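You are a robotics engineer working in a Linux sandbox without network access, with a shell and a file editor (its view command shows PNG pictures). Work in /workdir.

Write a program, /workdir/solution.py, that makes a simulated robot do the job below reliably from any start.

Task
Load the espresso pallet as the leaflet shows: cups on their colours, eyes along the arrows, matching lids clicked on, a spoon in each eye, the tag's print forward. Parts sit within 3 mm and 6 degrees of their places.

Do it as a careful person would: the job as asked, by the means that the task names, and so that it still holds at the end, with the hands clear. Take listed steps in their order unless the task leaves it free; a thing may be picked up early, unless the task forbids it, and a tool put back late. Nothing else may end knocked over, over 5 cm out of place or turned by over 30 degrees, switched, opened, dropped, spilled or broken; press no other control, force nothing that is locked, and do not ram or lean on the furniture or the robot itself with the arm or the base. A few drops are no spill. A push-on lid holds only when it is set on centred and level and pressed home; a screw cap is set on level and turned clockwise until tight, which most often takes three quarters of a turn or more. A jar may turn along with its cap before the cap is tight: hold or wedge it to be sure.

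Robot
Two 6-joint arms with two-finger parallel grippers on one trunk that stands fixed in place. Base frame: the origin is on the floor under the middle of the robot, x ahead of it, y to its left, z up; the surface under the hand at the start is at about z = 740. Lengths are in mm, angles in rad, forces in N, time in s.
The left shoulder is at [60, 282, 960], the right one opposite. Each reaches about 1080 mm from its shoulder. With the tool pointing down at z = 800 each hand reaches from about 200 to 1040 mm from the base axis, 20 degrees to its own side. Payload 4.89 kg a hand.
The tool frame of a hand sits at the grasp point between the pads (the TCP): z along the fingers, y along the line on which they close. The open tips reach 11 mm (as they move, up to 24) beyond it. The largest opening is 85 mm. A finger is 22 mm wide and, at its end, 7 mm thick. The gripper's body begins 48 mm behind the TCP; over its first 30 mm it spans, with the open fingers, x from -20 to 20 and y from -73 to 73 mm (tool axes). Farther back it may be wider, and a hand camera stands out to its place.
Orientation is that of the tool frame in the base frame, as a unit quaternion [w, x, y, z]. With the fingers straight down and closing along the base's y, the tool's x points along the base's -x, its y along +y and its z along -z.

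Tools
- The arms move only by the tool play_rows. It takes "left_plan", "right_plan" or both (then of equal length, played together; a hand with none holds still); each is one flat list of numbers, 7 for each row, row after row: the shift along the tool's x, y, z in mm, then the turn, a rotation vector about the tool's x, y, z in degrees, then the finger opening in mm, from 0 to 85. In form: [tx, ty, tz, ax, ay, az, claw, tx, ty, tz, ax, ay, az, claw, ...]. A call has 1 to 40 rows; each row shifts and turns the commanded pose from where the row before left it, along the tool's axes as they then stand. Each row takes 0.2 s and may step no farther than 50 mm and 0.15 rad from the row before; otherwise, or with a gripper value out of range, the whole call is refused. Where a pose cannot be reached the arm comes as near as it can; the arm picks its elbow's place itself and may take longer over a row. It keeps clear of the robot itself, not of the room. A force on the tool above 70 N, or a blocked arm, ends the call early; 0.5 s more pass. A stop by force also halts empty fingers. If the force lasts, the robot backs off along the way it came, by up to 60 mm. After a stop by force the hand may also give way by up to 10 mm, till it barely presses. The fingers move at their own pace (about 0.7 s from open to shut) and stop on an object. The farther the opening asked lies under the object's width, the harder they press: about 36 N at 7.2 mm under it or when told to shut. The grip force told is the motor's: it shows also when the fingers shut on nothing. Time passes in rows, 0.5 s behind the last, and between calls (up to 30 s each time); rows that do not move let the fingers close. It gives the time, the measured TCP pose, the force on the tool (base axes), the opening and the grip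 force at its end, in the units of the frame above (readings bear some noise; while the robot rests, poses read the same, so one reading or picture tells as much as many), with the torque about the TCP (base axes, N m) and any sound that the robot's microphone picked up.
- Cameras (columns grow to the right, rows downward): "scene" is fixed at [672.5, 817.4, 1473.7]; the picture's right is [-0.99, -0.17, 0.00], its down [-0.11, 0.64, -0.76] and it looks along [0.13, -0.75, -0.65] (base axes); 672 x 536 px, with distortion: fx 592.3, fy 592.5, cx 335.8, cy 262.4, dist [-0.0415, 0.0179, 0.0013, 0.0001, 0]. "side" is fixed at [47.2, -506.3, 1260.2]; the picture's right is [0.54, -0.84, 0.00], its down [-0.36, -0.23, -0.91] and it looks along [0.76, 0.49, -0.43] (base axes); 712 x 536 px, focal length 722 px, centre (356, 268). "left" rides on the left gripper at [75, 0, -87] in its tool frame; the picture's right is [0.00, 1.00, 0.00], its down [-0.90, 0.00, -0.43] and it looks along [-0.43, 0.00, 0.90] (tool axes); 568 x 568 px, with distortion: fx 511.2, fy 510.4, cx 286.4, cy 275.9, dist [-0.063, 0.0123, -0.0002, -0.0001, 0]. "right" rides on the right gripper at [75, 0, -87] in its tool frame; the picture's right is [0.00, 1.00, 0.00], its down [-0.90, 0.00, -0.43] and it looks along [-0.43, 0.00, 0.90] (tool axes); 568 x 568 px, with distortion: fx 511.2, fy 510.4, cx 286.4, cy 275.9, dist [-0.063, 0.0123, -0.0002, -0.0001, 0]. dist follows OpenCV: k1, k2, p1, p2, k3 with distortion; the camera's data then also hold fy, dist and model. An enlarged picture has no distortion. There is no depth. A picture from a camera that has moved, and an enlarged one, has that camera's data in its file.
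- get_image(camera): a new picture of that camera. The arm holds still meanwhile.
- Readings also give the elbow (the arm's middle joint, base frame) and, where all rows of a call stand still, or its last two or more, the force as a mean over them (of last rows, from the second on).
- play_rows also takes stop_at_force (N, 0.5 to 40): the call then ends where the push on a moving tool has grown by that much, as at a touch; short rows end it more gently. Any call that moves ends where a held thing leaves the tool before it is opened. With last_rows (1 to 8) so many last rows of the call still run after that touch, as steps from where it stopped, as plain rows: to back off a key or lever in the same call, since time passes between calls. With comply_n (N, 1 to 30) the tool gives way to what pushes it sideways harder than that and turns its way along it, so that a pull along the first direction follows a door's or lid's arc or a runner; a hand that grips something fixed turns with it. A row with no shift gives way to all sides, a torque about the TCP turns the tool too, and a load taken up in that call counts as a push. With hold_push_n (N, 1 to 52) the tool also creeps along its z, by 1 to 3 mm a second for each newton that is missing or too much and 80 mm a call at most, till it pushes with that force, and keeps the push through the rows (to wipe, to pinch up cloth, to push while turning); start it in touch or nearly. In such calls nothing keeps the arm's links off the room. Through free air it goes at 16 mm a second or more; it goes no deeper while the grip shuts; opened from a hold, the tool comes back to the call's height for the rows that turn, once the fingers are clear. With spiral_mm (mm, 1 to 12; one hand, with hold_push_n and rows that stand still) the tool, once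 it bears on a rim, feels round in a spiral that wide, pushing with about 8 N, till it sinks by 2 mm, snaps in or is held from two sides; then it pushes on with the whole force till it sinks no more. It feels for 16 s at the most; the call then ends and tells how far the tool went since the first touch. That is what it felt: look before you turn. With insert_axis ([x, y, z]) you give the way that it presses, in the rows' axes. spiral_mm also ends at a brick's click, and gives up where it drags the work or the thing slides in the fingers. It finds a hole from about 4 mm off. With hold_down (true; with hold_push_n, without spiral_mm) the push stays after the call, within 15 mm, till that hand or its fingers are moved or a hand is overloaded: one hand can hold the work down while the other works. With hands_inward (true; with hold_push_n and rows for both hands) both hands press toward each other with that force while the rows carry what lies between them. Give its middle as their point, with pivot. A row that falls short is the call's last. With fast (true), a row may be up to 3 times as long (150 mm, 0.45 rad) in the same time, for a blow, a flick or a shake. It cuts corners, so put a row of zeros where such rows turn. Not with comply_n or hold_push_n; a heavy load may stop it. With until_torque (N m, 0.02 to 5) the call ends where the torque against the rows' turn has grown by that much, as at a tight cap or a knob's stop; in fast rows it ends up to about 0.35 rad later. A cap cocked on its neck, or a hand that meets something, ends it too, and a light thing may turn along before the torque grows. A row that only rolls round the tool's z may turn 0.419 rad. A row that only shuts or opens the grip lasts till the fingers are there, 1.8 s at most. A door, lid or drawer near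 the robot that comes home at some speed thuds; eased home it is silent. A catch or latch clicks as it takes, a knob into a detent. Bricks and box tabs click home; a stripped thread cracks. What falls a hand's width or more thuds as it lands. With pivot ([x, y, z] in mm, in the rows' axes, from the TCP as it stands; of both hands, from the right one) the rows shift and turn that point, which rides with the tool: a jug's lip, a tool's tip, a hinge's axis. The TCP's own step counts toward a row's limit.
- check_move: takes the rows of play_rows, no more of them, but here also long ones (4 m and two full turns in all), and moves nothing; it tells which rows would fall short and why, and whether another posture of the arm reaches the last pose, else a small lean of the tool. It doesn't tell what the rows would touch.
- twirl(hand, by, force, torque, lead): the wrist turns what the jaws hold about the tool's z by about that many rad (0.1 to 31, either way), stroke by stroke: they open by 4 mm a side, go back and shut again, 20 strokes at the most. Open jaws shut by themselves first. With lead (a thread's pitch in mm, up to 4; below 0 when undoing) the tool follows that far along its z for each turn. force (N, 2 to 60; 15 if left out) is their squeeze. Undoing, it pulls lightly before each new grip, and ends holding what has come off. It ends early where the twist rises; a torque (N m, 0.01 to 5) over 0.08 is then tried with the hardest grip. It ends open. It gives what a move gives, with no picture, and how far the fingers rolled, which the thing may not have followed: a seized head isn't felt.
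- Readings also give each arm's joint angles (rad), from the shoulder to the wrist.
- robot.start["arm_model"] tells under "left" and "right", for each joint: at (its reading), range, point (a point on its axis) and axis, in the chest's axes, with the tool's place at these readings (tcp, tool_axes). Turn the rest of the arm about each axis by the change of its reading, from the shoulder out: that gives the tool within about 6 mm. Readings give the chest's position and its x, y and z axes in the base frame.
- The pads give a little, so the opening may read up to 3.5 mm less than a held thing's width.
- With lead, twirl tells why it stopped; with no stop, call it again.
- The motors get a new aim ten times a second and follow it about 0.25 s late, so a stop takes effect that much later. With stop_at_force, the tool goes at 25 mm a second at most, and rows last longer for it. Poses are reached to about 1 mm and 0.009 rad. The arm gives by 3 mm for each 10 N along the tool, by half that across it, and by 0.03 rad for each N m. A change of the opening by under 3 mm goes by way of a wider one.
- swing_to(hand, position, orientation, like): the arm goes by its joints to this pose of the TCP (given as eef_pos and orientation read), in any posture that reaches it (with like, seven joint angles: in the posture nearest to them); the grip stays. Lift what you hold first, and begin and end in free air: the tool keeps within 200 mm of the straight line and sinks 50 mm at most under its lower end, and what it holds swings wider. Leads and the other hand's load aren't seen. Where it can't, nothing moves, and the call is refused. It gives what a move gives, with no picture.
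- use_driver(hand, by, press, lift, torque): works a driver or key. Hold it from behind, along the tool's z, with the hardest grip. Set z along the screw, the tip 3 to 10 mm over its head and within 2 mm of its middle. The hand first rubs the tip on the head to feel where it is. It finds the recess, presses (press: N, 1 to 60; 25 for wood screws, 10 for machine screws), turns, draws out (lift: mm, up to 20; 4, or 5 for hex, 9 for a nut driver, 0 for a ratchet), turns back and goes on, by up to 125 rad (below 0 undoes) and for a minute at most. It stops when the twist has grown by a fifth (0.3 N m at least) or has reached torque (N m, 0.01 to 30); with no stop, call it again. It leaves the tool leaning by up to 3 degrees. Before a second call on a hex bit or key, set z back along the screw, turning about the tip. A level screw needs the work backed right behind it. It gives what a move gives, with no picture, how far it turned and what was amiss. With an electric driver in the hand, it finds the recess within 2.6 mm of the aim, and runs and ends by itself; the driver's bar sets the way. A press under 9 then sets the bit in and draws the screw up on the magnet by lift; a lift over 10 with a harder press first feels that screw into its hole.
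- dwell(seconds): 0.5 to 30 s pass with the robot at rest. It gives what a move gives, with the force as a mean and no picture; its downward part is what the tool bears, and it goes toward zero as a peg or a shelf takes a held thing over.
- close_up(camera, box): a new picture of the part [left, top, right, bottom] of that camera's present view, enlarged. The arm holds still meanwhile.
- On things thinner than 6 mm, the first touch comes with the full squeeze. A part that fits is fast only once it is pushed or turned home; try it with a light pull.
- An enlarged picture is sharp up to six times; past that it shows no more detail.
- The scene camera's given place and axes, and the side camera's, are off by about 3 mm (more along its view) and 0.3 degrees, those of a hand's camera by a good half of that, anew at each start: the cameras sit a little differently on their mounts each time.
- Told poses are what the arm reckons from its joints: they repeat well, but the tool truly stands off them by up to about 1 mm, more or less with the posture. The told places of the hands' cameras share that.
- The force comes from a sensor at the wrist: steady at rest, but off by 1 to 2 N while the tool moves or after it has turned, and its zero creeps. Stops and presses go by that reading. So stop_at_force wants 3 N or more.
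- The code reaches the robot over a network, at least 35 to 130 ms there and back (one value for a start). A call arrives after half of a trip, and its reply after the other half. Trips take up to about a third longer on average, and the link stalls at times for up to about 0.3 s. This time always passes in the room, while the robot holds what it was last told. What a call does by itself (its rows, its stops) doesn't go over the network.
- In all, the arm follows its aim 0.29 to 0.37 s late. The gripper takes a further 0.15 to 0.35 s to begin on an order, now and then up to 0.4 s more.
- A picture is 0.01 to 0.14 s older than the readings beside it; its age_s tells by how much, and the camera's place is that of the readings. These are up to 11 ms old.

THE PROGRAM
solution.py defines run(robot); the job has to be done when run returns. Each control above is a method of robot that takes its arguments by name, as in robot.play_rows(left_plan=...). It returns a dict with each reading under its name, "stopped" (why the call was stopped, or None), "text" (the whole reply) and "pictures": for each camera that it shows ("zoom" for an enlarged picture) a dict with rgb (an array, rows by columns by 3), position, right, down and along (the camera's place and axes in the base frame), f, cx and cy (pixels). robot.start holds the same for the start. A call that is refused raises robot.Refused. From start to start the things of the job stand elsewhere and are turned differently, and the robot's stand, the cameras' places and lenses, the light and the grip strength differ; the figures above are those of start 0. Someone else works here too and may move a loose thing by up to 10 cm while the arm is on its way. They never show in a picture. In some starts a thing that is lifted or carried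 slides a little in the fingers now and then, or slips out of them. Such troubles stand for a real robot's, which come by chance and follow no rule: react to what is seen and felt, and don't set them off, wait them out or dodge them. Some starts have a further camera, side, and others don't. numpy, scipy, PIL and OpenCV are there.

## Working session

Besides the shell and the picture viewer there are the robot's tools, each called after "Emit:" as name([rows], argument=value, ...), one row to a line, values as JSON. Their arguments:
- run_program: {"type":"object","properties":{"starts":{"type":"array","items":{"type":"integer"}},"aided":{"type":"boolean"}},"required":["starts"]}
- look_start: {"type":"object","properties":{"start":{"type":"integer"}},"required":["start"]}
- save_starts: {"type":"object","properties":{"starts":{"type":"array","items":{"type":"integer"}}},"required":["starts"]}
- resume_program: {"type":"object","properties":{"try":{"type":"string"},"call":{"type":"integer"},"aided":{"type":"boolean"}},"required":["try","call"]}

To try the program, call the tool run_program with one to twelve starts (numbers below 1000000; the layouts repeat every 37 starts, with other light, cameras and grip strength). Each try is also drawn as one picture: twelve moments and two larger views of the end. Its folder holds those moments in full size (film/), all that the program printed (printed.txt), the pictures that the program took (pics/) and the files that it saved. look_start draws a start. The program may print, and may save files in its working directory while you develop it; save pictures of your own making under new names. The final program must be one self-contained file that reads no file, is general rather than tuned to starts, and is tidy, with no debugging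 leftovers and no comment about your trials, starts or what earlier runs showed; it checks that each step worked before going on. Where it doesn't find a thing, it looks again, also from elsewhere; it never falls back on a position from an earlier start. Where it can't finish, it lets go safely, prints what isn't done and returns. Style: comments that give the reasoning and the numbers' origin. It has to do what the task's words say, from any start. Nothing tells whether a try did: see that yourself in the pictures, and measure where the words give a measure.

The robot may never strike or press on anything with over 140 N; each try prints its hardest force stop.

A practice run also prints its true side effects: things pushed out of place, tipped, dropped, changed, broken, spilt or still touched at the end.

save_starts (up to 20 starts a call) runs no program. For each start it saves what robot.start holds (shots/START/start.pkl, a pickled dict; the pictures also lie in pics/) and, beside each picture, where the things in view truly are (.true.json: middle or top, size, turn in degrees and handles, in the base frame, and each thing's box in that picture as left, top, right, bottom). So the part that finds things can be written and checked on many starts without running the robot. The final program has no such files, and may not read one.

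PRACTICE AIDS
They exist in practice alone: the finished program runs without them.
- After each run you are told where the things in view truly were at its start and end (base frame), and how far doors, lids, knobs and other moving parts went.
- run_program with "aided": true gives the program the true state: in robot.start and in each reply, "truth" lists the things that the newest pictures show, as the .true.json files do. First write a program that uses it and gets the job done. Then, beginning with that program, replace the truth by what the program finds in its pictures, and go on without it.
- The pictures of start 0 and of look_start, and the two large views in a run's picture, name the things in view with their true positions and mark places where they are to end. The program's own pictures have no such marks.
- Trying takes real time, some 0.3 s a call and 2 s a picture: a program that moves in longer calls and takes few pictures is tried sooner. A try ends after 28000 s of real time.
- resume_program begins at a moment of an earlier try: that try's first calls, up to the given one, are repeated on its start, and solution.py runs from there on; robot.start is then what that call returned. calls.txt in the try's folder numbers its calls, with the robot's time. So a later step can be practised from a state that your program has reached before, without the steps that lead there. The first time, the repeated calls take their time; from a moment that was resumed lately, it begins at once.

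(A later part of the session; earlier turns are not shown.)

```bash
cd /workdir && sed -n 1180,1700p solution.py
```

```text
                               pattern, cv2.TM_CCORR)
    return best_spot(view, scores, frame, middle)


def spot_fallen(view, bench, part, points):
    """Search 50 mm round each point for a spoon or the tag: how sure the best find is, its pose."""
    field, middle = strange_edges(view, bench, part), MIDDLES[part.kind]
    others, best = bench.obstacles(part), (0.0, None)
    for point in points:
        for attitude in FALLEN[part.kind]:
            height = bench.level(point) - apply(attitude, skin(part.kind) - middle)[:, 2].min()
            frames = [shift(*point[:2], height) @ turn(Z, yaw) @ attitude @ inv(pose(middle))
                      for yaw in range(0, 360 if part.kind == "spoon" else 180, 6)]
            score, frame = max((best_edges(view, field, part, frame, 50) for frame in frames),
                               key=lambda match: match[0])
            if score > 0.15:
                frame, share = refit(view, part, frame, [4, 4, 8, 10, 10, 6], 3, others)
                sure = share * best_edges(view, field, part, frame, 1)[0]
                best = max(best, (sure, frame), key=lambda find: find[0])
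    return best


def refind_fallen(view, bench, part):
    """Fit a fallen part anew. The last picture left its distance and its slope open."""
    field, others = strange_edges(view, bench, part), bench.obstacles(part)
    sight = aligned(np.eye(4), part.middle() - part.seen_from)
    finds = []
    for farther in (0, -8, 8, -18, 18):
        for roll in (0, 90, 270) if part.kind == "spoon" else (0,):
            start = pose(farther * sight[:3, 2]) @ part.frame @ turn(Z, roll)
            frame, share = refit(view, part, start, [1, 1, 6, 10, 10, 2], 5, others, sight)
            # Nothing lies under the table's top or the board's; the plate stands on feet.
            middle = apply(frame, MIDDLES[part.kind])
            if all(floor.distance(middle) > -3 for floor in bench.floors[:2]):
                finds.append((share * best_edges(view, field, part, frame, 1)[0], frame))
    return max(finds, key=lambda find: find[0], default=(0.0, None))


def read_tag(view, frame, others):
    """A tag's pose with its faces and its top told apart by the print, which fills its upper half.

    A tag that shows its blank back is taken to stand upright or to have fallen forward.
    """
    slant = angle(apply(inv(frame), view.eye), -X)
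    facing = frame if slant < 90 else frame @ turn(Z, 180)
    ys, zs = np.arange(-21, 21.1, 0.5), np.arange(4, 32.1, 0.5)
    points = grid([-1.5], ys, zs)
    shown = view.shows(apply(facing, points), others)
    # Within 14 degrees of edge-on the letters blur away.
    if abs(slant - 90) < 14 or shown.mean() < 0.4:
        return frame
    grey = view.colours(apply(facing, points)).min(1).reshape(len(ys), -1)
    # The letters are under 8 mm tall; the light that the glossy face mirrors varies more slowly.
    relief = cv2.morphologyEx(grey, cv2.MORPH_TOPHAT, np.ones((1, 17), np.uint8))
    ink = (relief > 0.1 * grey + 0.02).ravel() & shown
    # The print covers a fifth to a third of the face, and its middle is 25 mm up.
    if ink.sum() > 0.1 * shown.sum():
        upright = points[ink, 2].mean() > 17
    else:
        facing = facing @ turn(Z, 180)
        upright = facing[2, 2] > facing[0, 2] / 2
    return facing if upright else facing @ UPTURN["tag"]


def see_offered(view, part, tool, grip):
    """Fit a part in the other hand, which could hardly see how it slopes or which way it faces."""
    fingers = [solid.at(tool) for solid in finger_solids(grip.width)]
    tips = tool @ shift(0, 0, tip_depth(grip.width))
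    starts = [tips @ turn(Y, slope) @ inv(tips) @ tool @ inv(grip.tool) @ turn(Z, flip)
              for slope in (0, -7, 7) for flip in ((0, 180) if part.kind == "spoon" else (0,))]
    finds = [refit(view, part, start, [1.5, 1.5, 3, 2, 5, 1], 4, fingers, tool) for start in starts]
    return max(finds, key=lambda find: find[1])


def best_side(bench, part, first_eye):
    """From which side, in degrees round it, a second look shows the most of a fallen part."""
    points, middle = apply(part.frame, skin(part.kind)), part.middle()
    azimuth = bearing(middle - SHOULDER * (1, np.sign(middle[1]), 1))

    def worth(aside):
        eye = middle + apply(turn(Z, azimuth + aside), (-110, 0, 190))
        hidden = np.any([solid.hides(points, eye) for solid in bench.obstacles(part)], 0)
        # Two lines of sight that are 25 degrees apart give the distance well enough.
        apart = min(angle(eye - middle, first_eye - middle) / 25, 1)
        return apart - 2 * hidden.mean() - abs(aside) / 500

    return max((0, 40, -40, 80, -80), key=worth)

# ---------------------------------------------------------------- the arms

SIDES = {"left": 1, "right": -1}
SHOULDER = np.array([60.0, 420.0, 960.0])
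UPPER_ARM, FOREARM, WRIST_OFFSET, WRIST_LINK, TOOL_LENGTH = 425.0, 392.0, 134.0, 100.0, 242.0


def arm_axes(side, azimuth, pitch):
    """The arm plane's outward direction, its inward normal, and the wrist link's direction."""
    c, s = np.cos(azimuth)[..., None], np.sin(azimuth)[..., None]
    out = c * X + s * Y
    pitch = np.asarray(pitch)[..., None]
    return out, side * (s * X - c * Y), np.cos(pitch) * out - np.sin(pitch) * Z


def posture(side, tools):
    """Azimuth, shoulder, elbow, wrist pitch, swing and roll for tool poses, with the elbow up."""
    x, z = tools[..., :3, 0], tools[..., :3, 2]
    wrist = tools[..., :3, 3] - TOOL_LENGTH * z - SHOULDER * (1, side, 1)
    span = np.maximum(length(wrist[..., :2]), WRIST_OFFSET)
    azimuth = np.arctan2(wrist[..., 1], wrist[..., 0]) + side * np.arcsin(WRIST_OFFSET / span)
    out, inward, _ = arm_axes(side, azimuth, 0)
    pitch = np.arctan2(-(z * out).sum(-1), -z[..., 2])
    link = arm_axes(side, azimuth, pitch)[2]
    joint = wrist - WRIST_LINK * link
    far, high = (joint * out).sum(-1), joint[..., 2]
    bend = (far ** 2 + high ** 2 - UPPER_ARM ** 2 - FOREARM ** 2) / (2 * UPPER_ARM * FOREARM)
    elbow = np.arccos(np.clip(bend, -1, 1))
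    shoulder = np.arctan2(far, high) - np.arctan2(FOREARM * np.sin(elbow),
                                                  UPPER_ARM + FOREARM * np.cos(elbow))
    swing = np.arccos(np.clip((z * inward).sum(-1), -1, 1))
    roll = np.arctan2((np.cross(x, link) * z).sum(-1), -(link * x).sum(-1))
    return np.stack([azimuth, shoulder, elbow, pitch, swing, roll], -1)


def skeleton(side, joints):
    """The tool pose of one posture, and balls (x, y, z, radius) over forearm and wrist."""
    azimuth, shoulder, elbow, pitch, swing, roll = joints
    out, inward, link = arm_axes(side, azimuth, pitch)
    bend = SHOULDER * (1, side, 1) + UPPER_ARM * (np.sin(shoulder) * out + np.cos(shoulder) * Z)
    end = bend + FOREARM * (np.sin(shoulder + elbow) * out + np.cos(shoulder + elbow) * Z)
    joint = end + WRIST_OFFSET * inward
    wrist = joint + WRIST_LINK * link
    z = np.cos(swing) * inward - np.sin(swing) * (np.sin(pitch) * out + np.cos(pitch) * Z)
    x = -np.cos(roll) * link - np.sin(roll) * np.cross(z, link)
    centres = [bend, (bend + 3 * end) / 4, end, (end + joint) / 2, joint, joint - 30 * link, wrist]
    return (pose(wrist + TOOL_LENGTH * z, np.column_stack([x, np.cross(z, x), z])),
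            np.column_stack([centres, np.full(len(centres), 62.0)]))


def strain(side, tools):
    """How awkward tool poses are for an arm; infinite near a joint's end or a singular pose."""
    azimuth, _, elbow, _, swing, roll = np.moveaxis(posture(side, tools), -1, 0)
    lean = np.degrees(np.arccos(np.clip(-tools[..., 2, 2], -1, 1)))
    # The roll ends at 3.05 rad, and with the elbow at 0.3 rad only 9 mm of reach are left.
    fine = ((elbow > 0.3) & (elbow < 2.6) & (np.abs(swing - np.pi / 2) < 1.1)
            & (np.abs(roll) < 2.95) & (np.abs(azimuth) < 1.3) & (lean < 67))
    cost = ((lean / 35) ** 2 + (np.maximum(lean - 54, 0) / 4) ** 2
            + (np.maximum(0.65 - elbow, 0) / 0.3) ** 2 + 0.03 * roll ** 2 + 0.3 * azimuth ** 2)
    return np.where(fine, cost, np.inf)


def raised(tool, height):
    return shift(0, 0, height) @ tool


def within_reach(side, tool):
    """The pose, drawn toward the shoulder as far as it takes to leave the elbow bent."""
    while (joints := posture(side, tool))[2] < 0.3:
        tool = pose(-3 * arm_axes(side, joints[0], 0)[0] - 0.5 * Z) @ tool
    return tool


# ---------------------------------------------------------------- room to move

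def surface_points(solid, spacing=7.0):
    if solid.radii:
        heights = np.linspace(solid.low[2], solid.high[2], 5)
        points = np.vstack([circle(solid.radius(z), z, 20) for z in heights])
    else:
        points = grid(*(np.linspace(a, b, int(np.ceil((b - a) / spacing)) + 1)
                        for a, b in zip(solid.low, solid.high)))
    return apply(solid.frame, points)


def as_balls(points, radius=0.0):
    return np.column_stack([points, np.full(len(points), radius)])


@functools.lru_cache(None)
def hand_balls(opening):
    """The hand as balls in the tool frame: fingers, links, palm, body, cable box and camera."""
    fingers = [surface_points(solid, spacing)
               for solid, spacing in zip(finger_solids(opening), (8, 10, 17) * 2)]
    return np.vstack([as_balls(np.vstack(fingers)),
                      as_balls(grid([0], np.linspace(-52, 52, 7), [-68, -88]), 22),
                      as_balls(grid([0], [0], [-110, -140, -170, -200]), 44),
                      [(-36, 0, -101, 28), (52, 0, -108, 20), (80, 0, -99, 28)]])


def placed(frame, balls):
    return np.column_stack([apply(frame, balls[:, :3]), balls[:, 3]])


def arm_balls(side, tool, opening, load=None):
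    """The whole arm's balls in the base frame; load holds more of them in the tool frame."""
    balls = hand_balls(round(opening))
    balls = balls if load is None else np.vstack([balls, load])
    return np.vstack([placed(tool, balls), skeleton(side, posture(side, tool))[1]])


def rest_pose(side):
    """Where a hand waits: drawn back, and on the right clear of the wall."""
    return shift(*((300, 350) if side > 0 else (330, -305)), 1040) @ DOWN


@functools.lru_cache(None)
def resting_arm(side):
    """An arm at its rest as an obstacle, with 20 mm to spare."""
    balls = arm_balls(side, rest_pose(side), 85)
    return [Ball(*ball) for ball in balls[balls[:, 3] > 0] + (0, 0, 0, 20)]


def as_solids(balls, tool, opening):
    """A hand or a whole arm as an obstacle to the other."""
    return ([Ball(*ball) for ball in balls if ball[3] > 0]
            + [solid.at(tool) for solid in finger_solids(opening)])


def clearance(balls, solids, enough=25.0):
    """The least gap between balls and solids, up to enough."""
    least = enough
    for solid in solids:
        near = balls[length(balls[:, :3] - solid.centre) - balls[:, 3] < solid.reach + least]
        if len(near):
            least = min(least, (solid.distance(near[:, :3]) - near[:, 3]).min())
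    return least


def route(side, start, end, opening, load, solids, floor, via=()):
    """Tool poses from start to end: straight up, across by the joints, straight down.

    The way across is the lowest that clears the solids and keeps everything above floor. Points
    in via bend it sideways.
    """
    near = length((end - start)[:2, 3]) < 25 and rotation_angle(inv(start) @ end) < 0.3
    corners = np.array([start[:3, 3], *via, end[:3, 3]])[:, :2]
    run = np.concatenate([[0], np.cumsum(length(np.diff(corners, axis=0)))])
    best = 3, None
    for level in min(start[2, 3], end[2, 3]) + np.arange(0, 330, 15):
        a, b = (posture(side, within_reach(side, raised(tool, max(level - tool[2, 3], 0))))
                for tool in (start, end))
        # Every other pose becomes a row, which may be 50 mm and 0.15 rad long.
        rows = int(max(np.hypot(run[-1], (end - start)[2, 3]) / 40, np.abs(b - a).max() / 0.12)) + 1
        shares = np.linspace(0, 1, 2 * rows + 1)
        way = np.array([skeleton(side, a + share * (b - a))[0] for share in shares])
        if len(via):
            way[1:-1, :2, 3] = np.transpose([np.interp(shares[1:-1] * run[-1], run, values)
                                             for values in corners.T])
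        way = [within_reach(side, tool) for tool in way]
        balls = np.vstack([arm_balls(side, tool, opening, load) for tool in way])
        gap = clearance(balls, solids)
        if near and gap > 2:
            return [end, end]
        gap = min(gap, (balls[:, 2] - balls[:, 3]).min() - floor)
        if gap > best[0]:
            # The arm lags and would cut the corners, so it waits a row at each.
            best = gap, way[:1] + way[::2] + way[-1:] + [end]
        if gap >= 14:
            break
    return best[1]


def viewpoints(side, target, distance, pitch, aside=0):
    """Tool poses that look at a point, the best first; aside walks round it, in degrees."""
    azimuth = bearing(target - SHOULDER * (1, side, 1))
    # The fingers fill the picture's lower corners, so the target goes 4 degrees above its middle.
    sight = inv(CAMERA @ turn(X, 4) @ shift(0, 0, distance))
    options = [(more + abs(round_) / 2, turn(Z, azimuth + aside + round_) @ turn(Y, -pitch - more))
               for more in range(0, 50, 5) for round_ in (0, -20, 20, -40, 40)]
    tools = [pose(target) @ rotation @ DOWN @ pose(rotation=CAMERA[:3, :3])
             @ turn(X, 4) @ sight for _, rotation in sorted(options, key=lambda pair: pair[0])]
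    return [tool for tool in tools if strain(side, tool) < 4]


# ---------------------------------------------------------------- grips

# Grips are approached from this far above, which also draws a spoon out of its 44 mm holder.
HOVER = 54.0
# The lid leaves the fingers no room to take a spoon all the way: it slides the last bit alone.
DROP = {"spoon": 17.0}
# A grip: the tool's pose in the part's frame, the part's width, the opening to come with, what the
# grip costs, and the gap that it keeps to other things. Sight and arm err by about 1 mm each.
Grip = collections.namedtuple("Grip", "tool width opening cost gap", defaults=(0, 2.4))
Move = collections.namedtuple("Move", "hand grip end final")
# Where there is no more room the fingers may all but brush things, since they stop at a touch.
TIGHT = 0.3


def pinch(azimuth, pitch, top, depth, width, opening, cost=0.0):
    """A grip across a part's axis at height top, whose pads reach at most depth below that.

    The hand is pitched about the line on which it closes. The contact then moves toward the
    pad's lower corner, so as to stay 7 mm or more inside both of the edges that meet there.
    """
    c, s = np.cos(np.radians(pitch)), abs(np.sin(np.radians(pitch)))
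    if abs(pitch) <= 60:
        from_side = min(11, max(11 - 4 * abs(pitch) / 45, depth / (c + s)))
        from_tip = (depth - from_side * s) / c
    else:
        from_side, from_tip = min(depth, 11), 11
    contact = shift(np.sign(pitch) * (11 - from_side), 0, tip_depth(width) - from_tip)
    tool = turn(Z, azimuth) @ shift(0, 0, top) @ turn(Y, -pitch) @ DOWN @ inv(contact)
    return Grip(tool, width, opening, cost)


def both_ways(*pitches):
    return (0,) + pitches + tuple(-pitch for pitch in pitches)


GRIPS = {
    # By the rim: 9 mm deep passes over the eye, 16 mm deep leaves more room for error. The steep
    # pitches are for a cup that lies on its side.
    "cup": [pinch(azimuth, pitch, CUP_HEIGHT, depth, 2 * CUP_RIM, 72, cost)
            for azimuth in ALL_ROUND for depth, cost in ((16, 0), (9.2, 0.6))
            for pitch in both_ways(10, 20, 30, 38, 45, 68, 83, 98, 113)],
    # By the skirt, with the pads 1.5 mm over the lid's lower edge, or more where it leans.
    "lid": [pinch(azimuth, pitch, LID_SKIRT, depth, 2 * LID_RADIUS, 76, cost)
            for azimuth in ALL_ROUND for depth, cost in ((9, 0), (7, 0.8))
            for pitch in both_ways(8, 16, 24, 32, 40)],
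    "spoon": [pinch(azimuth, pitch, 70, 21.5, 4.8, 20)
              for azimuth in (0, 180) for pitch in both_ways(5, 10, 15, 20, 25, 30, 35, 40)],
    "tag": [pinch(azimuth, pitch, 36, 20, 50, 66)
            for azimuth in (0, 180) for pitch in both_ways(10, 20, 30, 40)]}


def upturned(kind, grips):
    return [grip._replace(tool=UPTURN[kind] @ grip.tool) for grip in grips]


# For a part that is hemmed in or stands on its head: fingers that open only 4 mm a side, grips on a
# lying cup's waist and on its foot, and grips on a lid from its edge or its hollow side.
RESCUE_GRIPS = {
    "cup": [grip._replace(opening=62) for grip in GRIPS["cup"]]
    + [pinch(azimuth, pitch, 27, 11, 47.5, 57, 1)
       for azimuth in ALL_ROUND for pitch in (68, 83, 98, 113, -68, -83, -98, -113)]
    + upturned("cup", [pinch(azimuth, pitch, CUP_HEIGHT, 19, 42, 54)
                       for azimuth in ALL_ROUND for pitch in both_ways(15, 30, 45, 55)]),
    "lid": [grip._replace(opening=68) for grip in GRIPS["lid"]]
    + [pinch(azimuth, pitch, LID_SKIRT / 2, 11, 2 * LID_RADIUS, 68, 1)
       for azimuth in ALL_ROUND for pitch in (70, 90, 110, -70, -90, -110)]
    + upturned("lid", [pinch(azimuth, pitch, LID_SKIRT, 11, 2 * LID_RADIUS, 68)
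                       for azimuth in ALL_ROUND for pitch in both_ways(15, 30, 45, 60)])}
RESCUE_GRIPS = {kind: [grip._replace(gap=TIGHT) for grip in grips]
                for kind, grips in RESCUE_GRIPS.items()}


def effort(bench, side, tools):
    """What it costs an arm to stand at tool poses and above them."""
    return (np.maximum(strain(side, tools), strain(side, raised(tools, HOVER)))
            + bench.wariness(side, tools))


def crowding(bench, part, frame, hand, grip, obstacles, slack=0.0):
    """The cost of how near a grip and its approach come to things; infinite if they may touch."""
    least = grip.gap - slack
    shut, opened = (arm_balls(SIDES[hand], frame @ grip.tool, opening)
                    for opening in (grip.width, grip.opening))
    if clearance(np.vstack([shut, opened]), bench.floors, 1) < least / 3:
        return np.inf
    balls = np.vstack([shut] + [opened + (0, 0, height, 0) for height in (0, 10, 22, 36, HOVER)])
    if part.kind == "cup":
        # An eye that hasn't been seen may be anywhere round the band.
        eye = [EYE, EYE_NECK] if part.eye_seen else [cone((42, EYE_TOP), (45, 45))]
        obstacles = obstacles + [solid.at(frame) for solid in eye]
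    gap = clearance(balls, obstacles + resting_arm(-SIDES[hand]), 9)
    return np.inf if gap < least else ((9 - gap) / 5) ** 2


def cheapest_way(costs, goal_count):
    """The (place, choice) pairs of the cheapest way from place 0 to a goal, in up to five moves.

    costs holds what each choice of hand and grip costs at each place: start, goals, stops.
    """
    places = np.arange(len(costs))
    to_go = np.where((places > 0) & (places <= goal_count), 0, np.inf)
    stages, best, least = [], None, np.inf
    # One more move counts as much as two rather awkward grips.
    while len(stages) < 5 and least > 4 * (len(stages) + 1):
        ends = costs + to_go[:, None]
        totals = costs + ends.min(0) + 4
        stages.append((totals.argmin(1), ends.argmin(0)))
        if totals[0].min() < least:
            best, least = list(stages), totals[0].min()
        to_go = np.where(places > goal_count, totals.min(1), np.inf)
    way, place = [], 0
    for choice_at, end_of in reversed(best or []):
        choice = choice_at[place]
        way += [(place, choice), (end_of[choice], choice)]
        place = end_of[choice]
    return way


def first_move(bench, part, start, grips, held):
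    """The first move on a part's way from start to its place with these grips, or None.

    Reach is worked out for every choice at once. Room is slow to work out, so that is done only
    for the way that leads so far, and what is untested counts for more as the search goes on.
    """
    choices = [(hand, grip) for hand in SIDES for grip in grips]
    goals, stops = bench.goals(part), bench.stops(part, start)
    frames = [start] + [raised(goal, DROP.get(part.kind, 0)) for goal in goals] + stops
    tools = np.array([grip.tool for grip in grips])
    costs = np.array([np.hstack([effort(bench, side, frame @ tools) for side in SIDES.values()])
                      for frame in frames]) + [grip.cost for _, grip in choices]
    untested, surcharge, obstacles = np.isfinite(costs), 0.0, bench.obstacles(part)
    if held:
        costs[0] = [0 if hand == held[0] and grip is held[1] else np.inf for hand, grip in choices]
        untested[0] = False
    while way := cheapest_way(costs + surcharge * untested, len(goals)):
        if not any(untested[pair] for pair in way):
            place, choice = way[1]
            return Move(*choices[choice], frames[place], len(way) == 2)
        for place, choice in (pair for pair in way if untested[pair]):
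            hand, grip = choices[choice]
            costs[place, choice] += crowding(bench, part, frames[place], hand, grip, obstacles)
            untested[place, choice] = False
            if np.isinf(costs[place, choice]):
                break
        else:
            surcharge += 0.03
    return None


def plan_move(bench, part, start, held=None):
    """As first_move, with the usual grips if they do. held is the hand and grip that have it."""
    for grips in (GRIPS, RESCUE_GRIPS):
        if part.kind in grips:
            choice = grips[part.kind] + [held[1]] if held else grips[part.kind]
            if move := first_move(bench, part, start, choice, held):
                return move
    return None


# To finish a part that is in its place: shut fingers on a lid's middle, and a pinch on the top of a
# spoon, which stands only 8 mm over the lid.
TOUCHES = {"lid": [Grip(turn(Z, azimuth) @ shift(0, 0, LID_DOT) @ turn(Y, -pitch) @ DOWN
                        @ shift(-11 * np.sign(pitch), 0, -tip_depth(0)), 0, 0)
                   for azimuth in range(0, 360, 45) for pitch in both_ways(15, 30, 40)],
           "spoon": [pinch(azimuth, pitch, 70, 6.5, 4.8, 13)._replace(gap=TIGHT)
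                     for azimuth in (0, 180) for pitch in both_ways(10, 20, 30, 40)]}


def plan_touch(bench, part):
    """The best hand and grip for finishing a part, or None."""
    obstacles = bench.obstacles(part)
    options = [(effort(bench, side, part.frame @ grip.tool)
                + crowding(bench, part, part.frame, hand, grip, obstacles), hand, grip)
               for hand, side in SIDES.items() for grip in TOUCHES[part.kind]]
    cost, hand, grip = min(options, key=lambda option: option[0])
    return (hand, grip) if np.isfinite(cost) else None


# ---------------------------------------------------------------- taking up what has fallen

# Grips on a fallen part: where the pads' middle goes, the line they close on, the width and the
# cost. The cheap ones leave the part's top to the other hand; the rest only get it into the open.
FloorGrip = collections.namedtuple("FloorGrip", "point axis width cost")
FLOOR_GRIPS = {
    "spoon": [FloorGrip(z * Z, X, 6, cost)
              for z, cost in ((29, 0), (25, 0.3), (21, 0.5), (17, 0.7), (13, 0.9), (9, 1))]
    + [FloorGrip(57 * Z, X, 19, 4), FloorGrip(35 * Z, Z, 70, 6)],
    "tag": [FloorGrip(z * Z, Y, 50, cost) for z, cost in ((0, 0), (-5, 1), (18, 4), (38, 4.5))]
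    + [FloorGrip(18 * Z + y * Y, Z, 36, 4.5) for y in (0, -25, 25)]}


def floor_grip(bench, part, where, yaw, pitch):
    """A grip from above on a fallen part, with the tips down on what it lies on.

    A hand that leans at all takes the part 7 mm off the pads' middle, by their lower corner.
    """
    point, line = apply(part.frame, where.point), part.frame[:3, :3] @ where.axis
    if part.kind == "spoon" and where.axis is X:
        line = np.cross(Z, part.frame[:3, 2])
    # What lies askew across the 22 mm wide pads needs that much more room between them.
    askew = abs(np.tan(np.radians(yaw)))
    opening, tip = where.width + max(11, round(6 + 22 * askew)), tip_depth(where.width)
    tool = (pose(point) @ turn(Z, bearing(line) - 90 + yaw) @ turn(Y, -pitch) @ DOWN
            @ shift(-7 * np.sign(pitch), 0, -tip))
    corners = apply(tool, grid([-11, 11], [-opening / 2 - 7, opening / 2 + 7], [tip]))
    rise = max((bench.level(corners) + 1 - corners[:, 2]).max(), -16)
    cost = where.cost + np.sqrt(abs(pitch)) / 1.7 + 2.5 * askew + 8 * askew ** 2
    # Two pictures give the part's height to about 5 mm. Tips any higher would close over it.
    if rise > 9 or abs(unit(line)[2]) > 0.5:
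        cost = np.inf
    return Grip(inv(part.frame) @ raised(tool, rise), where.width, opening, cost, TIGHT)


def plan_floor_grip(bench, part):
    """The best hand for a fallen part and the place, yaw and pitch of its grip, or None."""
    best, obstacles = (np.inf, None), bench.obstacles(part)
    for where in FLOOR_GRIPS[part.kind]:
        # The closing pads turn a spoon that lies askew between them.
        yaws = both_ways(12, 24, 36) if where.width < 20 else [0]
        for yaw, flip, pitch in itertools.product(yaws, (0, 180), both_ways(2, 15, 30)):
            grip = floor_grip(bench, part, where, yaw + flip, pitch)
            for hand, side in SIDES.items():
                cost = grip.cost + effort(bench, side, part.frame @ grip.tool)
                if cost < best[0]:
                    cost += crowding(bench, part, part.frame, hand, grip, obstacles)
                if cost < best[0]:
                    best = cost, (hand, where, yaw + flip, pitch)
    return best[1]


def squared(tool, point, axis):
    """A grip as the closing pads leave it: centred on a point and along an axis of the part."""
    turned = tool @ turn(X, -90)
    way = axis if axis @ tool[:3, 1] > 0 else -axis
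    tool = aligned(turned, way, apply(inv(turned), point)) @ turn(X, 90)
    return tool @ shift(0, apply(inv(tool), point)[1], 0)


# How far back along its fingers a hand waits before a hand-over and withdraws after it.
STAND_OFF = 120.0


def backed(tool, distance):
    return tool @ shift(0, 0, -distance)


def hands_clear(grip, other):
    """Whether two grips on one part leave each other room, also while the hands come and go."""
```

```bash
cd /workdir && sed -n 1700,2120p solution.py
```

```text
    """Whether two grips on one part leave each other room, also while the hands come and go."""
    def stages(hold):
        return [(hold.tool, round(hold.width))] + [(backed(hold.tool, back), hold.opening)
                                                   for back in (0, 30, 60)]

    balls = np.vstack([placed(tool, hand_balls(opening)) for tool, opening in stages(other)])
    return all(clearance(balls, as_solids(placed(tool, hand_balls(opening)), tool, opening)) > 2
               for tool, opening in stages(grip))


def plan_meeting(bench, part, hand, grip):
    """Where a hand best passes a part to the other: its tool pose and the other's grip, or None.

    Neither hand can point sideways, so they lean 45 degrees each and form a V.
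    """
    side, options = SIDES[hand], []
    # No camera could tell how a spoon slopes that both hands hold by its faces.
    if part.kind == "spoon" and abs(grip.tool[:3, 1] @ FACES["spoon"]) > 0.7:
        return None
    # Over open board, should the part fall again.
    places = np.vstack([grid([-130], np.arange(-100, 151, 50), [125]),
                        grid([-50, 0], [-200, 200], [125])])
    vees = np.array([bench.pallet @ pose(place) @ turn(Z, yaw) @ turn(Y, -pitch)
                     for place in places for yaw in range(-45, 46, 15) for pitch in (0, 15)])
    for other in GRIPS[part.kind]:
        mine, theirs = grip.tool[:3, 2], other.tool[:3, 2]
        if theirs[2] < -0.999 and 60 < angle(mine, theirs) < 110 and hands_clear(grip, other):
            up, left = -unit(mine + theirs), side * unit(theirs - mine)
            axes = np.column_stack([np.cross(left, up), left, up])
            frames = vees @ inv(pose(MIDDLES[part.kind], axes))
            costs = sum(strain(whose, backed(frames @ hold.tool, back)) for back in (0, STAND_OFF)
                        for whose, hold in ((side, grip), (-side, other)))
            options += [(costs[k], frames[k], other) for k in np.flatnonzero(np.isfinite(costs))]
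    for _, frame, other in sorted(options, key=lambda option: option[0]):
        balls = np.vstack([arm_balls(whose, backed(frame @ hold.tool, back), hold.opening)
                           for back in (0, STAND_OFF)
                           for whose, hold in ((side, grip), (-side, other))])
        if clearance(balls, bench.obstacles(part) + bench.floors) > 20:
            return frame @ grip.tool, other
    return None

# ---------------------------------------------------------------- moving an arm

class Setback(Exception):
    """A step didn't work; the part is looked at again and the step is repeated."""


class Arm:
    """One arm with its camera. aim is the commanded pose, from which all rows are counted."""

    def __init__(self, robot, hand):
        self.robot, self.hand, self.side = robot, hand, SIDES[hand]
        self.reading, self.claw = robot.start, 85.0
        self.aim = self.measured()
        self.mount, self.mount_share = np.eye(4), 0.6
        self.calibrate(robot.start["pictures"][hand])
        self.rest = rest_pose(self.side)
        self.part = self.grip = None
        self.snapped = False

    def calibrate(self, picture):
        """Keep the camera's mount from the picture that has shown the open fingertips best."""
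        if self.width() > 84.5 and self.mount_share < 0.93:
            share, mount = camera_mount(picture)
            if share > self.mount_share:
                self.mount, self.mount_share = mount, share

    def measured(self):
        w, x, y, z = self.reading[self.hand + "_orientation"]
        return pose(self.reading[self.hand + "_eef_pos"],
                    Rotation.from_quat([x, y, z, w]).as_matrix())

    def resting(self):
        return length((self.aim - self.rest)[:3, 3]) < 30

    def width(self):
        return self.reading[self.hand + "_width"]

    def holds(self):
        """Whether the part is between the fingers; the pads may give by 3.5 mm."""
        return self.part is not None and (
            max(self.grip.width - 3.6, 0.8) < self.width() < self.grip.width + 2.5)

    def play(self, tools, claw=None, step=46.0, **options):
        """Go through these poses in rows of at most step mm. Tells whether a touch ended it."""
        self.claw = self.claw if claw is None else claw
        poses = [self.aim]
        for tool in tools:
            last, change = poses[-1], inv(poses[-1]) @ tool
            count = int(max(length(change[:3, 3]) / step, rotation_angle(change) / 0.145))
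            poses += [blend(last, tool, (k + 1) / (count + 1)) for k in range(count + 1)]
        for first in range(0, len(poses) - 1, 40):
            batch = poses[first:first + 41]
            changes = [inv(a) @ b for a, b in zip(batch, batch[1:])]
            rows = [float(value) for change in changes for value in (
                *change[:3, 3], *np.degrees(rotation_vector(change)), self.claw)]
            try:
                self.reading = self.robot.play_rows(**{self.hand + "_plan": rows}, **options)
            except self.robot.Refused as why:
                raise Setback(why) from why
            self.aim = batch[-1]
            self.snapped |= "snap" in self.reading.get("heard", "")
            if why := self.reading["stopped"]:
                self.aim = self.measured()
                if "as much as was asked" not in why:
                    raise Setback(why)
                # After a touch the aim lies on the row's line, as far along as the tool got.
                way = unit(batch[-1][:3, 3] - batch[0][:3, 3])
                self.aim = pose(way * (way @ (self.aim - batch[0])[:3, 3])) @ batch[0]
                return True
        return False

    def lag(self):
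        """What to add to an aim: friction keeps the joints up to 3 mm behind, alike nearby."""
        return self.aim @ inv(self.measured())

    def reach(self, tool):
        """Go to a pose nearby, in free air, to within 0.3 mm."""
        for _ in range(3):
            self.play([self.lag() @ tool], step=15)
            if length(apply(inv(tool) @ self.measured(), 50 * Z) - 50 * Z) < 0.3:
                break

    def lower(self, tool, force, slowly=5.0):
        """Go on down to a pose, the last mm slowly, till a touch. Gives the height that is left."""
        above = self.measured()[2, 3] - tool[2, 3]
        # A stop takes effect 0.25 s late: 1 mm a row keeps the overshoot to about that much.
        heights = [*np.arange(above - 4.5, slowly, -4.5), *np.arange(slowly, -0.1, -1)]
        way = [self.lag() @ raised(tool, height) for height in heights if height < max(above, 0.5)]
        self.play(way, stop_at_force=force)
        return self.measured()[2, 3] - tool[2, 3]

    def ease(self):
        """Stop pressing down, but stay in place."""
        self.play([raised(self.aim, (self.measured() - self.aim)[2, 3])])

    def wrench(self):
        return np.array([self.reading[self.hand + name]
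                         for name in ("_wrist_force", "_wrist_torque")], float)

    def set_claw(self, claw):
        self.play([self.aim], claw)

    def look(self, point=None, size=None):
        """A new picture; with a point, an enlarged one of size mm round it."""
        if point is None:
            picture = self.robot.get_image(camera=self.hand)["pictures"][self.hand]
            self.calibrate(picture)
        else:
            lens = self.robot.start["pictures"][self.hand]
            p = apply(inv(self.aim @ CAMERA), point)
            half, side = lens["f"] * size / 2 / p[2], len(lens["rgb"])
            centre = np.clip(lens["f"] * p[:2] / p[2] + (lens["cx"], lens["cy"]), half, side - half)
            box = [int(value) for value in np.clip([*(centre - half), *(centre + half)], 0, side)]
            picture = self.robot.close_up(camera=self.hand, box=box)["pictures"]["zoom"]
        return View(picture, min(self.width(), 85), self.mount)


# ---------------------------------------------------------------- the job

# Where to look for cups and lids, in the pallet's frame: the usual places first.
SURVEY = [(-105, 240), (95, 310), (-105, -240), (95, -310), (-130, 0), (-80, 430), (-80, -430),
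          (220, 400), (220, -400), (110, 90), (110, -90)]
# Where to look for a fallen spoon or tag: all round the pallet.
FALL_SURVEY = [(-140, 0), (-120, 220), (-120, -220), (50, 170), (50, -170), (150, 0), (0, 380),
               (0, -380)]
# A toppled cup takes up to five moves, and each of them may have to be made three times.
MOST_TRIES = 18


class Job:
    """Both arms and what is known of the bench. One arm works at a time; the other rests."""

    def __init__(self, robot):
        self.arms = {hand: Arm(robot, hand) for hand in SIDES}
        self.bench = None

    # ---- getting about

    def other(self, arm):
        return self.arms["right" if arm.hand == "left" else "left"]

    def travel(self, arm, tool, claw=None, meet=False):
        """Take a hand to a pose by a free way. The other goes to its rest, unless they meet."""
        other = self.other(arm)
        if not meet and tool is not arm.rest and not other.resting():
            self.travel(other, other.rest)
        solids = as_solids(arm_balls(other.side, other.aim, other.claw), other.aim, other.claw)
        if self.bench:
            solids += self.bench.obstacles(arm.part) + self.bench.floors
        load = arm.part and as_balls(apply(inv(arm.grip.tool), skin(arm.part.kind)))
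        opening = arm.grip.width if arm.part else max(arm.width(), claw or 0)
        # What could fall between the loaded cups isn't carried over them: no hand fits down there.
        small = arm.part and arm.part.kind in ("lid", "spoon")
        via = self.bench.way_round(arm.aim[:3, 3], tool[:3, 3]) if small else ()
        # A cup on the board is 70 mm tall. Staying above that also clears one that has been moved.
        way = route(arm.side, arm.aim, tool, min(opening, 85), load, solids,
                    PLATE_HEIGHT + TABLE_TOP + 70, via)
        if way is None:
            raise Setback("there is no free way for the hand")
        arm.play(way, claw)
        if length((arm.measured() - tool)[:3, 3]) > 12:
            arm.aim = arm.measured()
            raise Setback("the hand fell short of its pose")

    def approach(self, arm, tool, height, claw=None):
        """Go to stand above a pose and note it: should the step fail twice, plans avoid it."""
        self.bench.tried.append((arm.side, tool))
        self.travel(arm, raised(tool, height), claw)

    def view_of(self, point, distance, pitch, aside=0):
        """Look at a point with the arm that is better placed for it."""
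        solids = self.bench.obstacles() + self.bench.floors if self.bench else []
        # An arm that is out already keeps the work up to 60 mm across the middle.
        arms = sorted(self.arms.values(), key=lambda arm: 120 * arm.resting() - arm.side * point[1])
        for arm in arms:
            for tool in viewpoints(arm.side, point, distance, pitch, aside):
                if clearance(arm_balls(arm.side, tool, 85), solids) > 20:
                    self.travel(arm, tool, 85)
                    return arm.look()
        raise Setback("the place can't be looked at")

    # ---- finding

    def find_bench(self):
        """Find the pallet from afar, then the leaflet's stand, then the pallet from nearer."""
        for x, y in ((850, 0), (750, 250), (750, -250), (1000, 200), (1000, -200), (650, 0)):
            pallet = find_pallet(self.view_of(np.array([x, y, PLATE_HEIGHT]), 620, 12))
            if pallet is not None:
                break
        else:
            raise Setback("the pallet isn't to be seen")
        bench = Bench(pallet)
        for aside in (0, 15, -15):
            view = self.view_of(apply(pallet, (250, 0, 70)), 700, 32, aside)
            bench.leaflet = find_leaflet(view, bench)
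            if bench.leaflet is not None:
                break
        else:
            raise Setback("the leaflet's stand isn't to be seen")
        self.bench = bench
        closer = find_pallet(self.view_of(apply(pallet, (-15, 0, 0)), 330, 0))
        self.bench = Bench(pallet if closer is None else closer)
        self.bench.leaflet = bench.leaflet

    def search(self, first=()):
        """Look for the cups and lids whose places are unknown: first there, then all over."""
        bench = self.bench
        best = {part: 0.33 for part in bench.parts if part.kind in ATTITUDES and part.frame is None}
        places = [*first, *(apply(bench.pallet, (x, y, 0)) for x, y in SURVEY)]
        for aside in (0, 35, -35):
            for place in places:
                # A part in plain view scores over a half. Less may be a half-hidden part or a
                # coloured cloth, and is only trusted once the whole bench has been seen.
                if all(sure > (0.52 if aside == 0 else 0.33) for sure in best.values()):
                    return
                with contextlib.suppress(Setback):
                    view = self.view_of(place, 480, 18, aside)
                    for colour in {part.colour for part in best}:
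                        for sure, part, frame in spot(view, bench, colour):
                            if sure > best.get(part, 1):
                                best[part], part.frame, part.eye_seen = sure, frame, False

    def search_fallen(self, part):
        """Look for a spoon or the tag: where it was lost, then farther off and from other sides."""
        bench, others = self.bench, self.bench.obstacles(part)
        places = sorted((apply(bench.pallet, (x, y, 0)) for x, y in FALL_SURVEY),
                        key=lambda place: length(place - part.last))
        sides = (0, 0), (30, 50), (30, -50)
        looks = ([(part.last, *side) for side in sides]
                 + [(place, *side) for side in sides for place in places])
        for place, pitch, aside in looks:
            view = self.view_of(place, 320, pitch, aside)
            # A shadow's edge may score as much as a dim part, so a second picture decides.
            points = place + grid([0, -90, 90], [0, -90, 90], [0])
            sure, frame = spot_fallen(view, bench, part, points)
            finds = [(sure, frame, view.eye)]
            # It may also just have dropped into a slot.
            for slot in bench.goals(part) + bench.stops(part, None):
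                if part.missed is None or length(slot[:3, 3] - part.missed) > 5:
                    frame, share = refit(view, part, slot, [1, 1, 0.5, 1, 1, 2], 2, others)
                    finds.append((share - 0.42, frame, None))
            for sure, frame, eye in sorted(finds, key=lambda find: -find[0])[:2]:
                if sure > 0.27:
                    part.frame, part.seen_from = frame, eye
                    aside = best_side(bench, part, view.eye)
                    if self.track(self.view_of(part.middle(), 220, 30, aside), part):
                        return

    def track(self, view, part):
        """Bring a part's pose up to date from a near picture. Tells whether it is still there.

        A part at its place is measured against its seat in the same picture.
        """
        bench, others = self.bench, self.bench.obstacles(part)
        if part.seen_from is not None:
            share, frame = refind_fallen(view, bench, part)
            part.seen_from = view.eye
            if part.kind == "tag" and share > 0:
                frame = read_tag(view, frame, others)
        elif part.kind == "spoon":
            # It shows little but its edge, so its slot tells best where it is.
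            frame, share = refit(view, part, in_slot(view, bench, part, part.frame),
                                 [0.1, 0.3, 0.5, 0.5, 0.2, 4], 2, others)
        elif part.kind == "tag":
            frame, share = see_tag(view, bench)
        else:
            frame, share = settle(view, bench, part, part.frame, others)
        if share < 0.42 and part.kind in ATTITUDES:
            finds = [find for find in spot(view, bench, part.colour) if find[1] is part]
            share, _, frame = max(finds, key=lambda find: find[0], default=(0, None, None))
            part.eye_seen = False
        # In its slot a spoon or the tag is near dark edges, which part of any outline finds.
        if share < (0.35 if part.kind in ATTITUDES else 0.42 if part.seen_from is None else 0.26):
            part.missed = part.frame[:3, 3]
            part.lose()
            return False
        if part.kind == "cup":
            turned, seen = turn_to_eye(view, frame, others)
            if seen or not part.eye_seen:
                frame, part.eye_seen = turned, seen
        elif part.kind == "lid" and other_way_up(view, frame, others):
            frame, _ = settle(view, bench, part, frame @ UPTURN["lid"], others)
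        part.frame = frame
        if bench.misfit(part)[0] < 10 and (part.clicked or part.kind != "lid"):
            part.frame = seat_error(view, bench, part) @ frame
        return True

    def check(self, arm, part):
        """Look at a part from the hand that has just left it. A spoon's twist takes a close-up."""
        arm.set_claw(70)
        view = arm.look(part.middle() + 15 * Z, 120) if part.kind == "spoon" else arm.look()
        if not self.track(view, part):
            raise Setback("it isn't where it was put")

    def locate(self, part):
        """Make sure that a part's pose is known, and for a cup try to see its eye."""
        over_cups = apply(self.bench.pallet, (10, 0, LID_SEAT))
        if (part.frame is None and part.kind == "lid" and part.last is not None
                and length((part.last - over_cups)[:2]) < 160):
            part.frame = spot_on_cups(self.view_of(over_cups, 280, 15), self.bench, part)
        if part.frame is None and part.kind in FALLEN:
            self.search_fallen(part)
        elif part.frame is None:
            self.search([] if part.last is None else [part.last])
        for aside in (0, 60):
            if part.frame is not None and part.kind == "cup" and not part.eye_seen:
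                self.track(self.view_of(part.middle(), 230, 0, aside), part)
        if part.frame is None:
            # The whole bench has been searched from three sides; twice more is enough.
            part.tries += MOST_TRIES // 3
            raise Setback("it isn't to be seen")

    # ---- picking and placing

    def plan(self, part):
        """A part's next move, and the twist that the closing fingers will give it."""
        # A spoon has 17 degrees of play in its holder, so the fingers may twist it a little.
        for twist in (0, 11, -11) if part.kind == "spoon" else (0,):
            start = part.frame @ turn(Z, twist)
            if move := plan_move(self.bench, part, start):
                return move, turn(Z, twist)
        # Only a nearer picture can change this, so a few more tries are enough.
        part.tries += MOST_TRIES // 6
        self.track(self.view_of(part.middle(), 230, 10), part)
        raise Setback("no grip leads to its place")

    def pick(self, part):
        """Take a part, after a last look from right above it. Gives the planned move."""
        move, twist = self.plan(part)
        arm, grip, planned = self.arms[move.hand], move.grip, part.frame
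        self.approach(arm, planned @ twist @ grip.tool, HOVER, grip.opening)
        if not self.track(arm.look(), part):
            raise Setback("it is no longer where it was")
        frame = part.frame @ twist
        tool, change = frame @ grip.tool, inv(planned) @ part.frame
        if (length(change[:3, 3]) > 12 or rotation_angle(change) > 0.2
                or posture(arm.side, tool)[2] < 0.2 or np.isinf(crowding(
                    self.bench, part, frame, arm.hand, grip, self.bench.obstacles(part), 1.4))):
            raise Setback("it lies otherwise than it seemed")
        arm.play([arm.lag() @ raised(tool, HOVER - 14)])
        if arm.lower(tool, 6, slowly=2) > 2.5:
            raise Setback("the fingers met something")
        arm.set_claw(0)
        self.lift(arm, part, grip)
        return move

    def lift(self, arm, part, grip, aside=(0, 0, 0)):
        """Check that the shut fingers hold the part, draw it aside, lift it and check again."""
        frame, arm.part, arm.grip = part.frame, part, grip
        part.lose()
        if not arm.holds():
            part.missed = frame[:3, 3]
            raise Setback("the fingers missed it")
        heights = (2, HOVER) if any(aside) else (HOVER,)
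        arm.play([pose(aside) @ raised(arm.aim, height) for height in heights], step=20)
        if not arm.holds():
            part.frame = frame
            raise Setback("it slipped out as it was lifted")
        part.missed = part.seen_from = None

    def pick_up(self, part):
        """Take up a fallen spoon or tag. It is 2 to 3 mm thick, so the tips feel for the floor."""
        bench, obstacles = self.bench, self.bench.obstacles(part)
        choice = plan_floor_grip(bench, part)
        if choice is None:
            raise Setback("the fingers have no room where it lies")
        arm, where, grip = self.arms[choice[0]], choice[1], floor_grip(bench, part, *choice[1:])
        planned = part.frame @ grip.tool
        self.approach(arm, planned, HOVER, grip.opening)
        if not self.track(arm.look(), part):
            raise Setback("it is no longer where it was")
        grip = floor_grip(bench, part, *choice[1:])
        tool = part.frame @ grip.tool
        change = inv(planned) @ tool
        cost = grip.cost + crowding(bench, part, part.frame, arm.hand, grip, obstacles, 1.4)
        if length(change[:3, 3]) > 15 or rotation_angle(change) > 0.25 or np.isinf(cost):
            raise Setback("it lies otherwise than it seemed")
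        arm.play([arm.lag() @ raised(tool, height) for height in (HOVER - 14, 18)], step=20)
        # The tips move forward as they close.
        closing = tip_depth(grip.width) - tip_depth(grip.opening)
```

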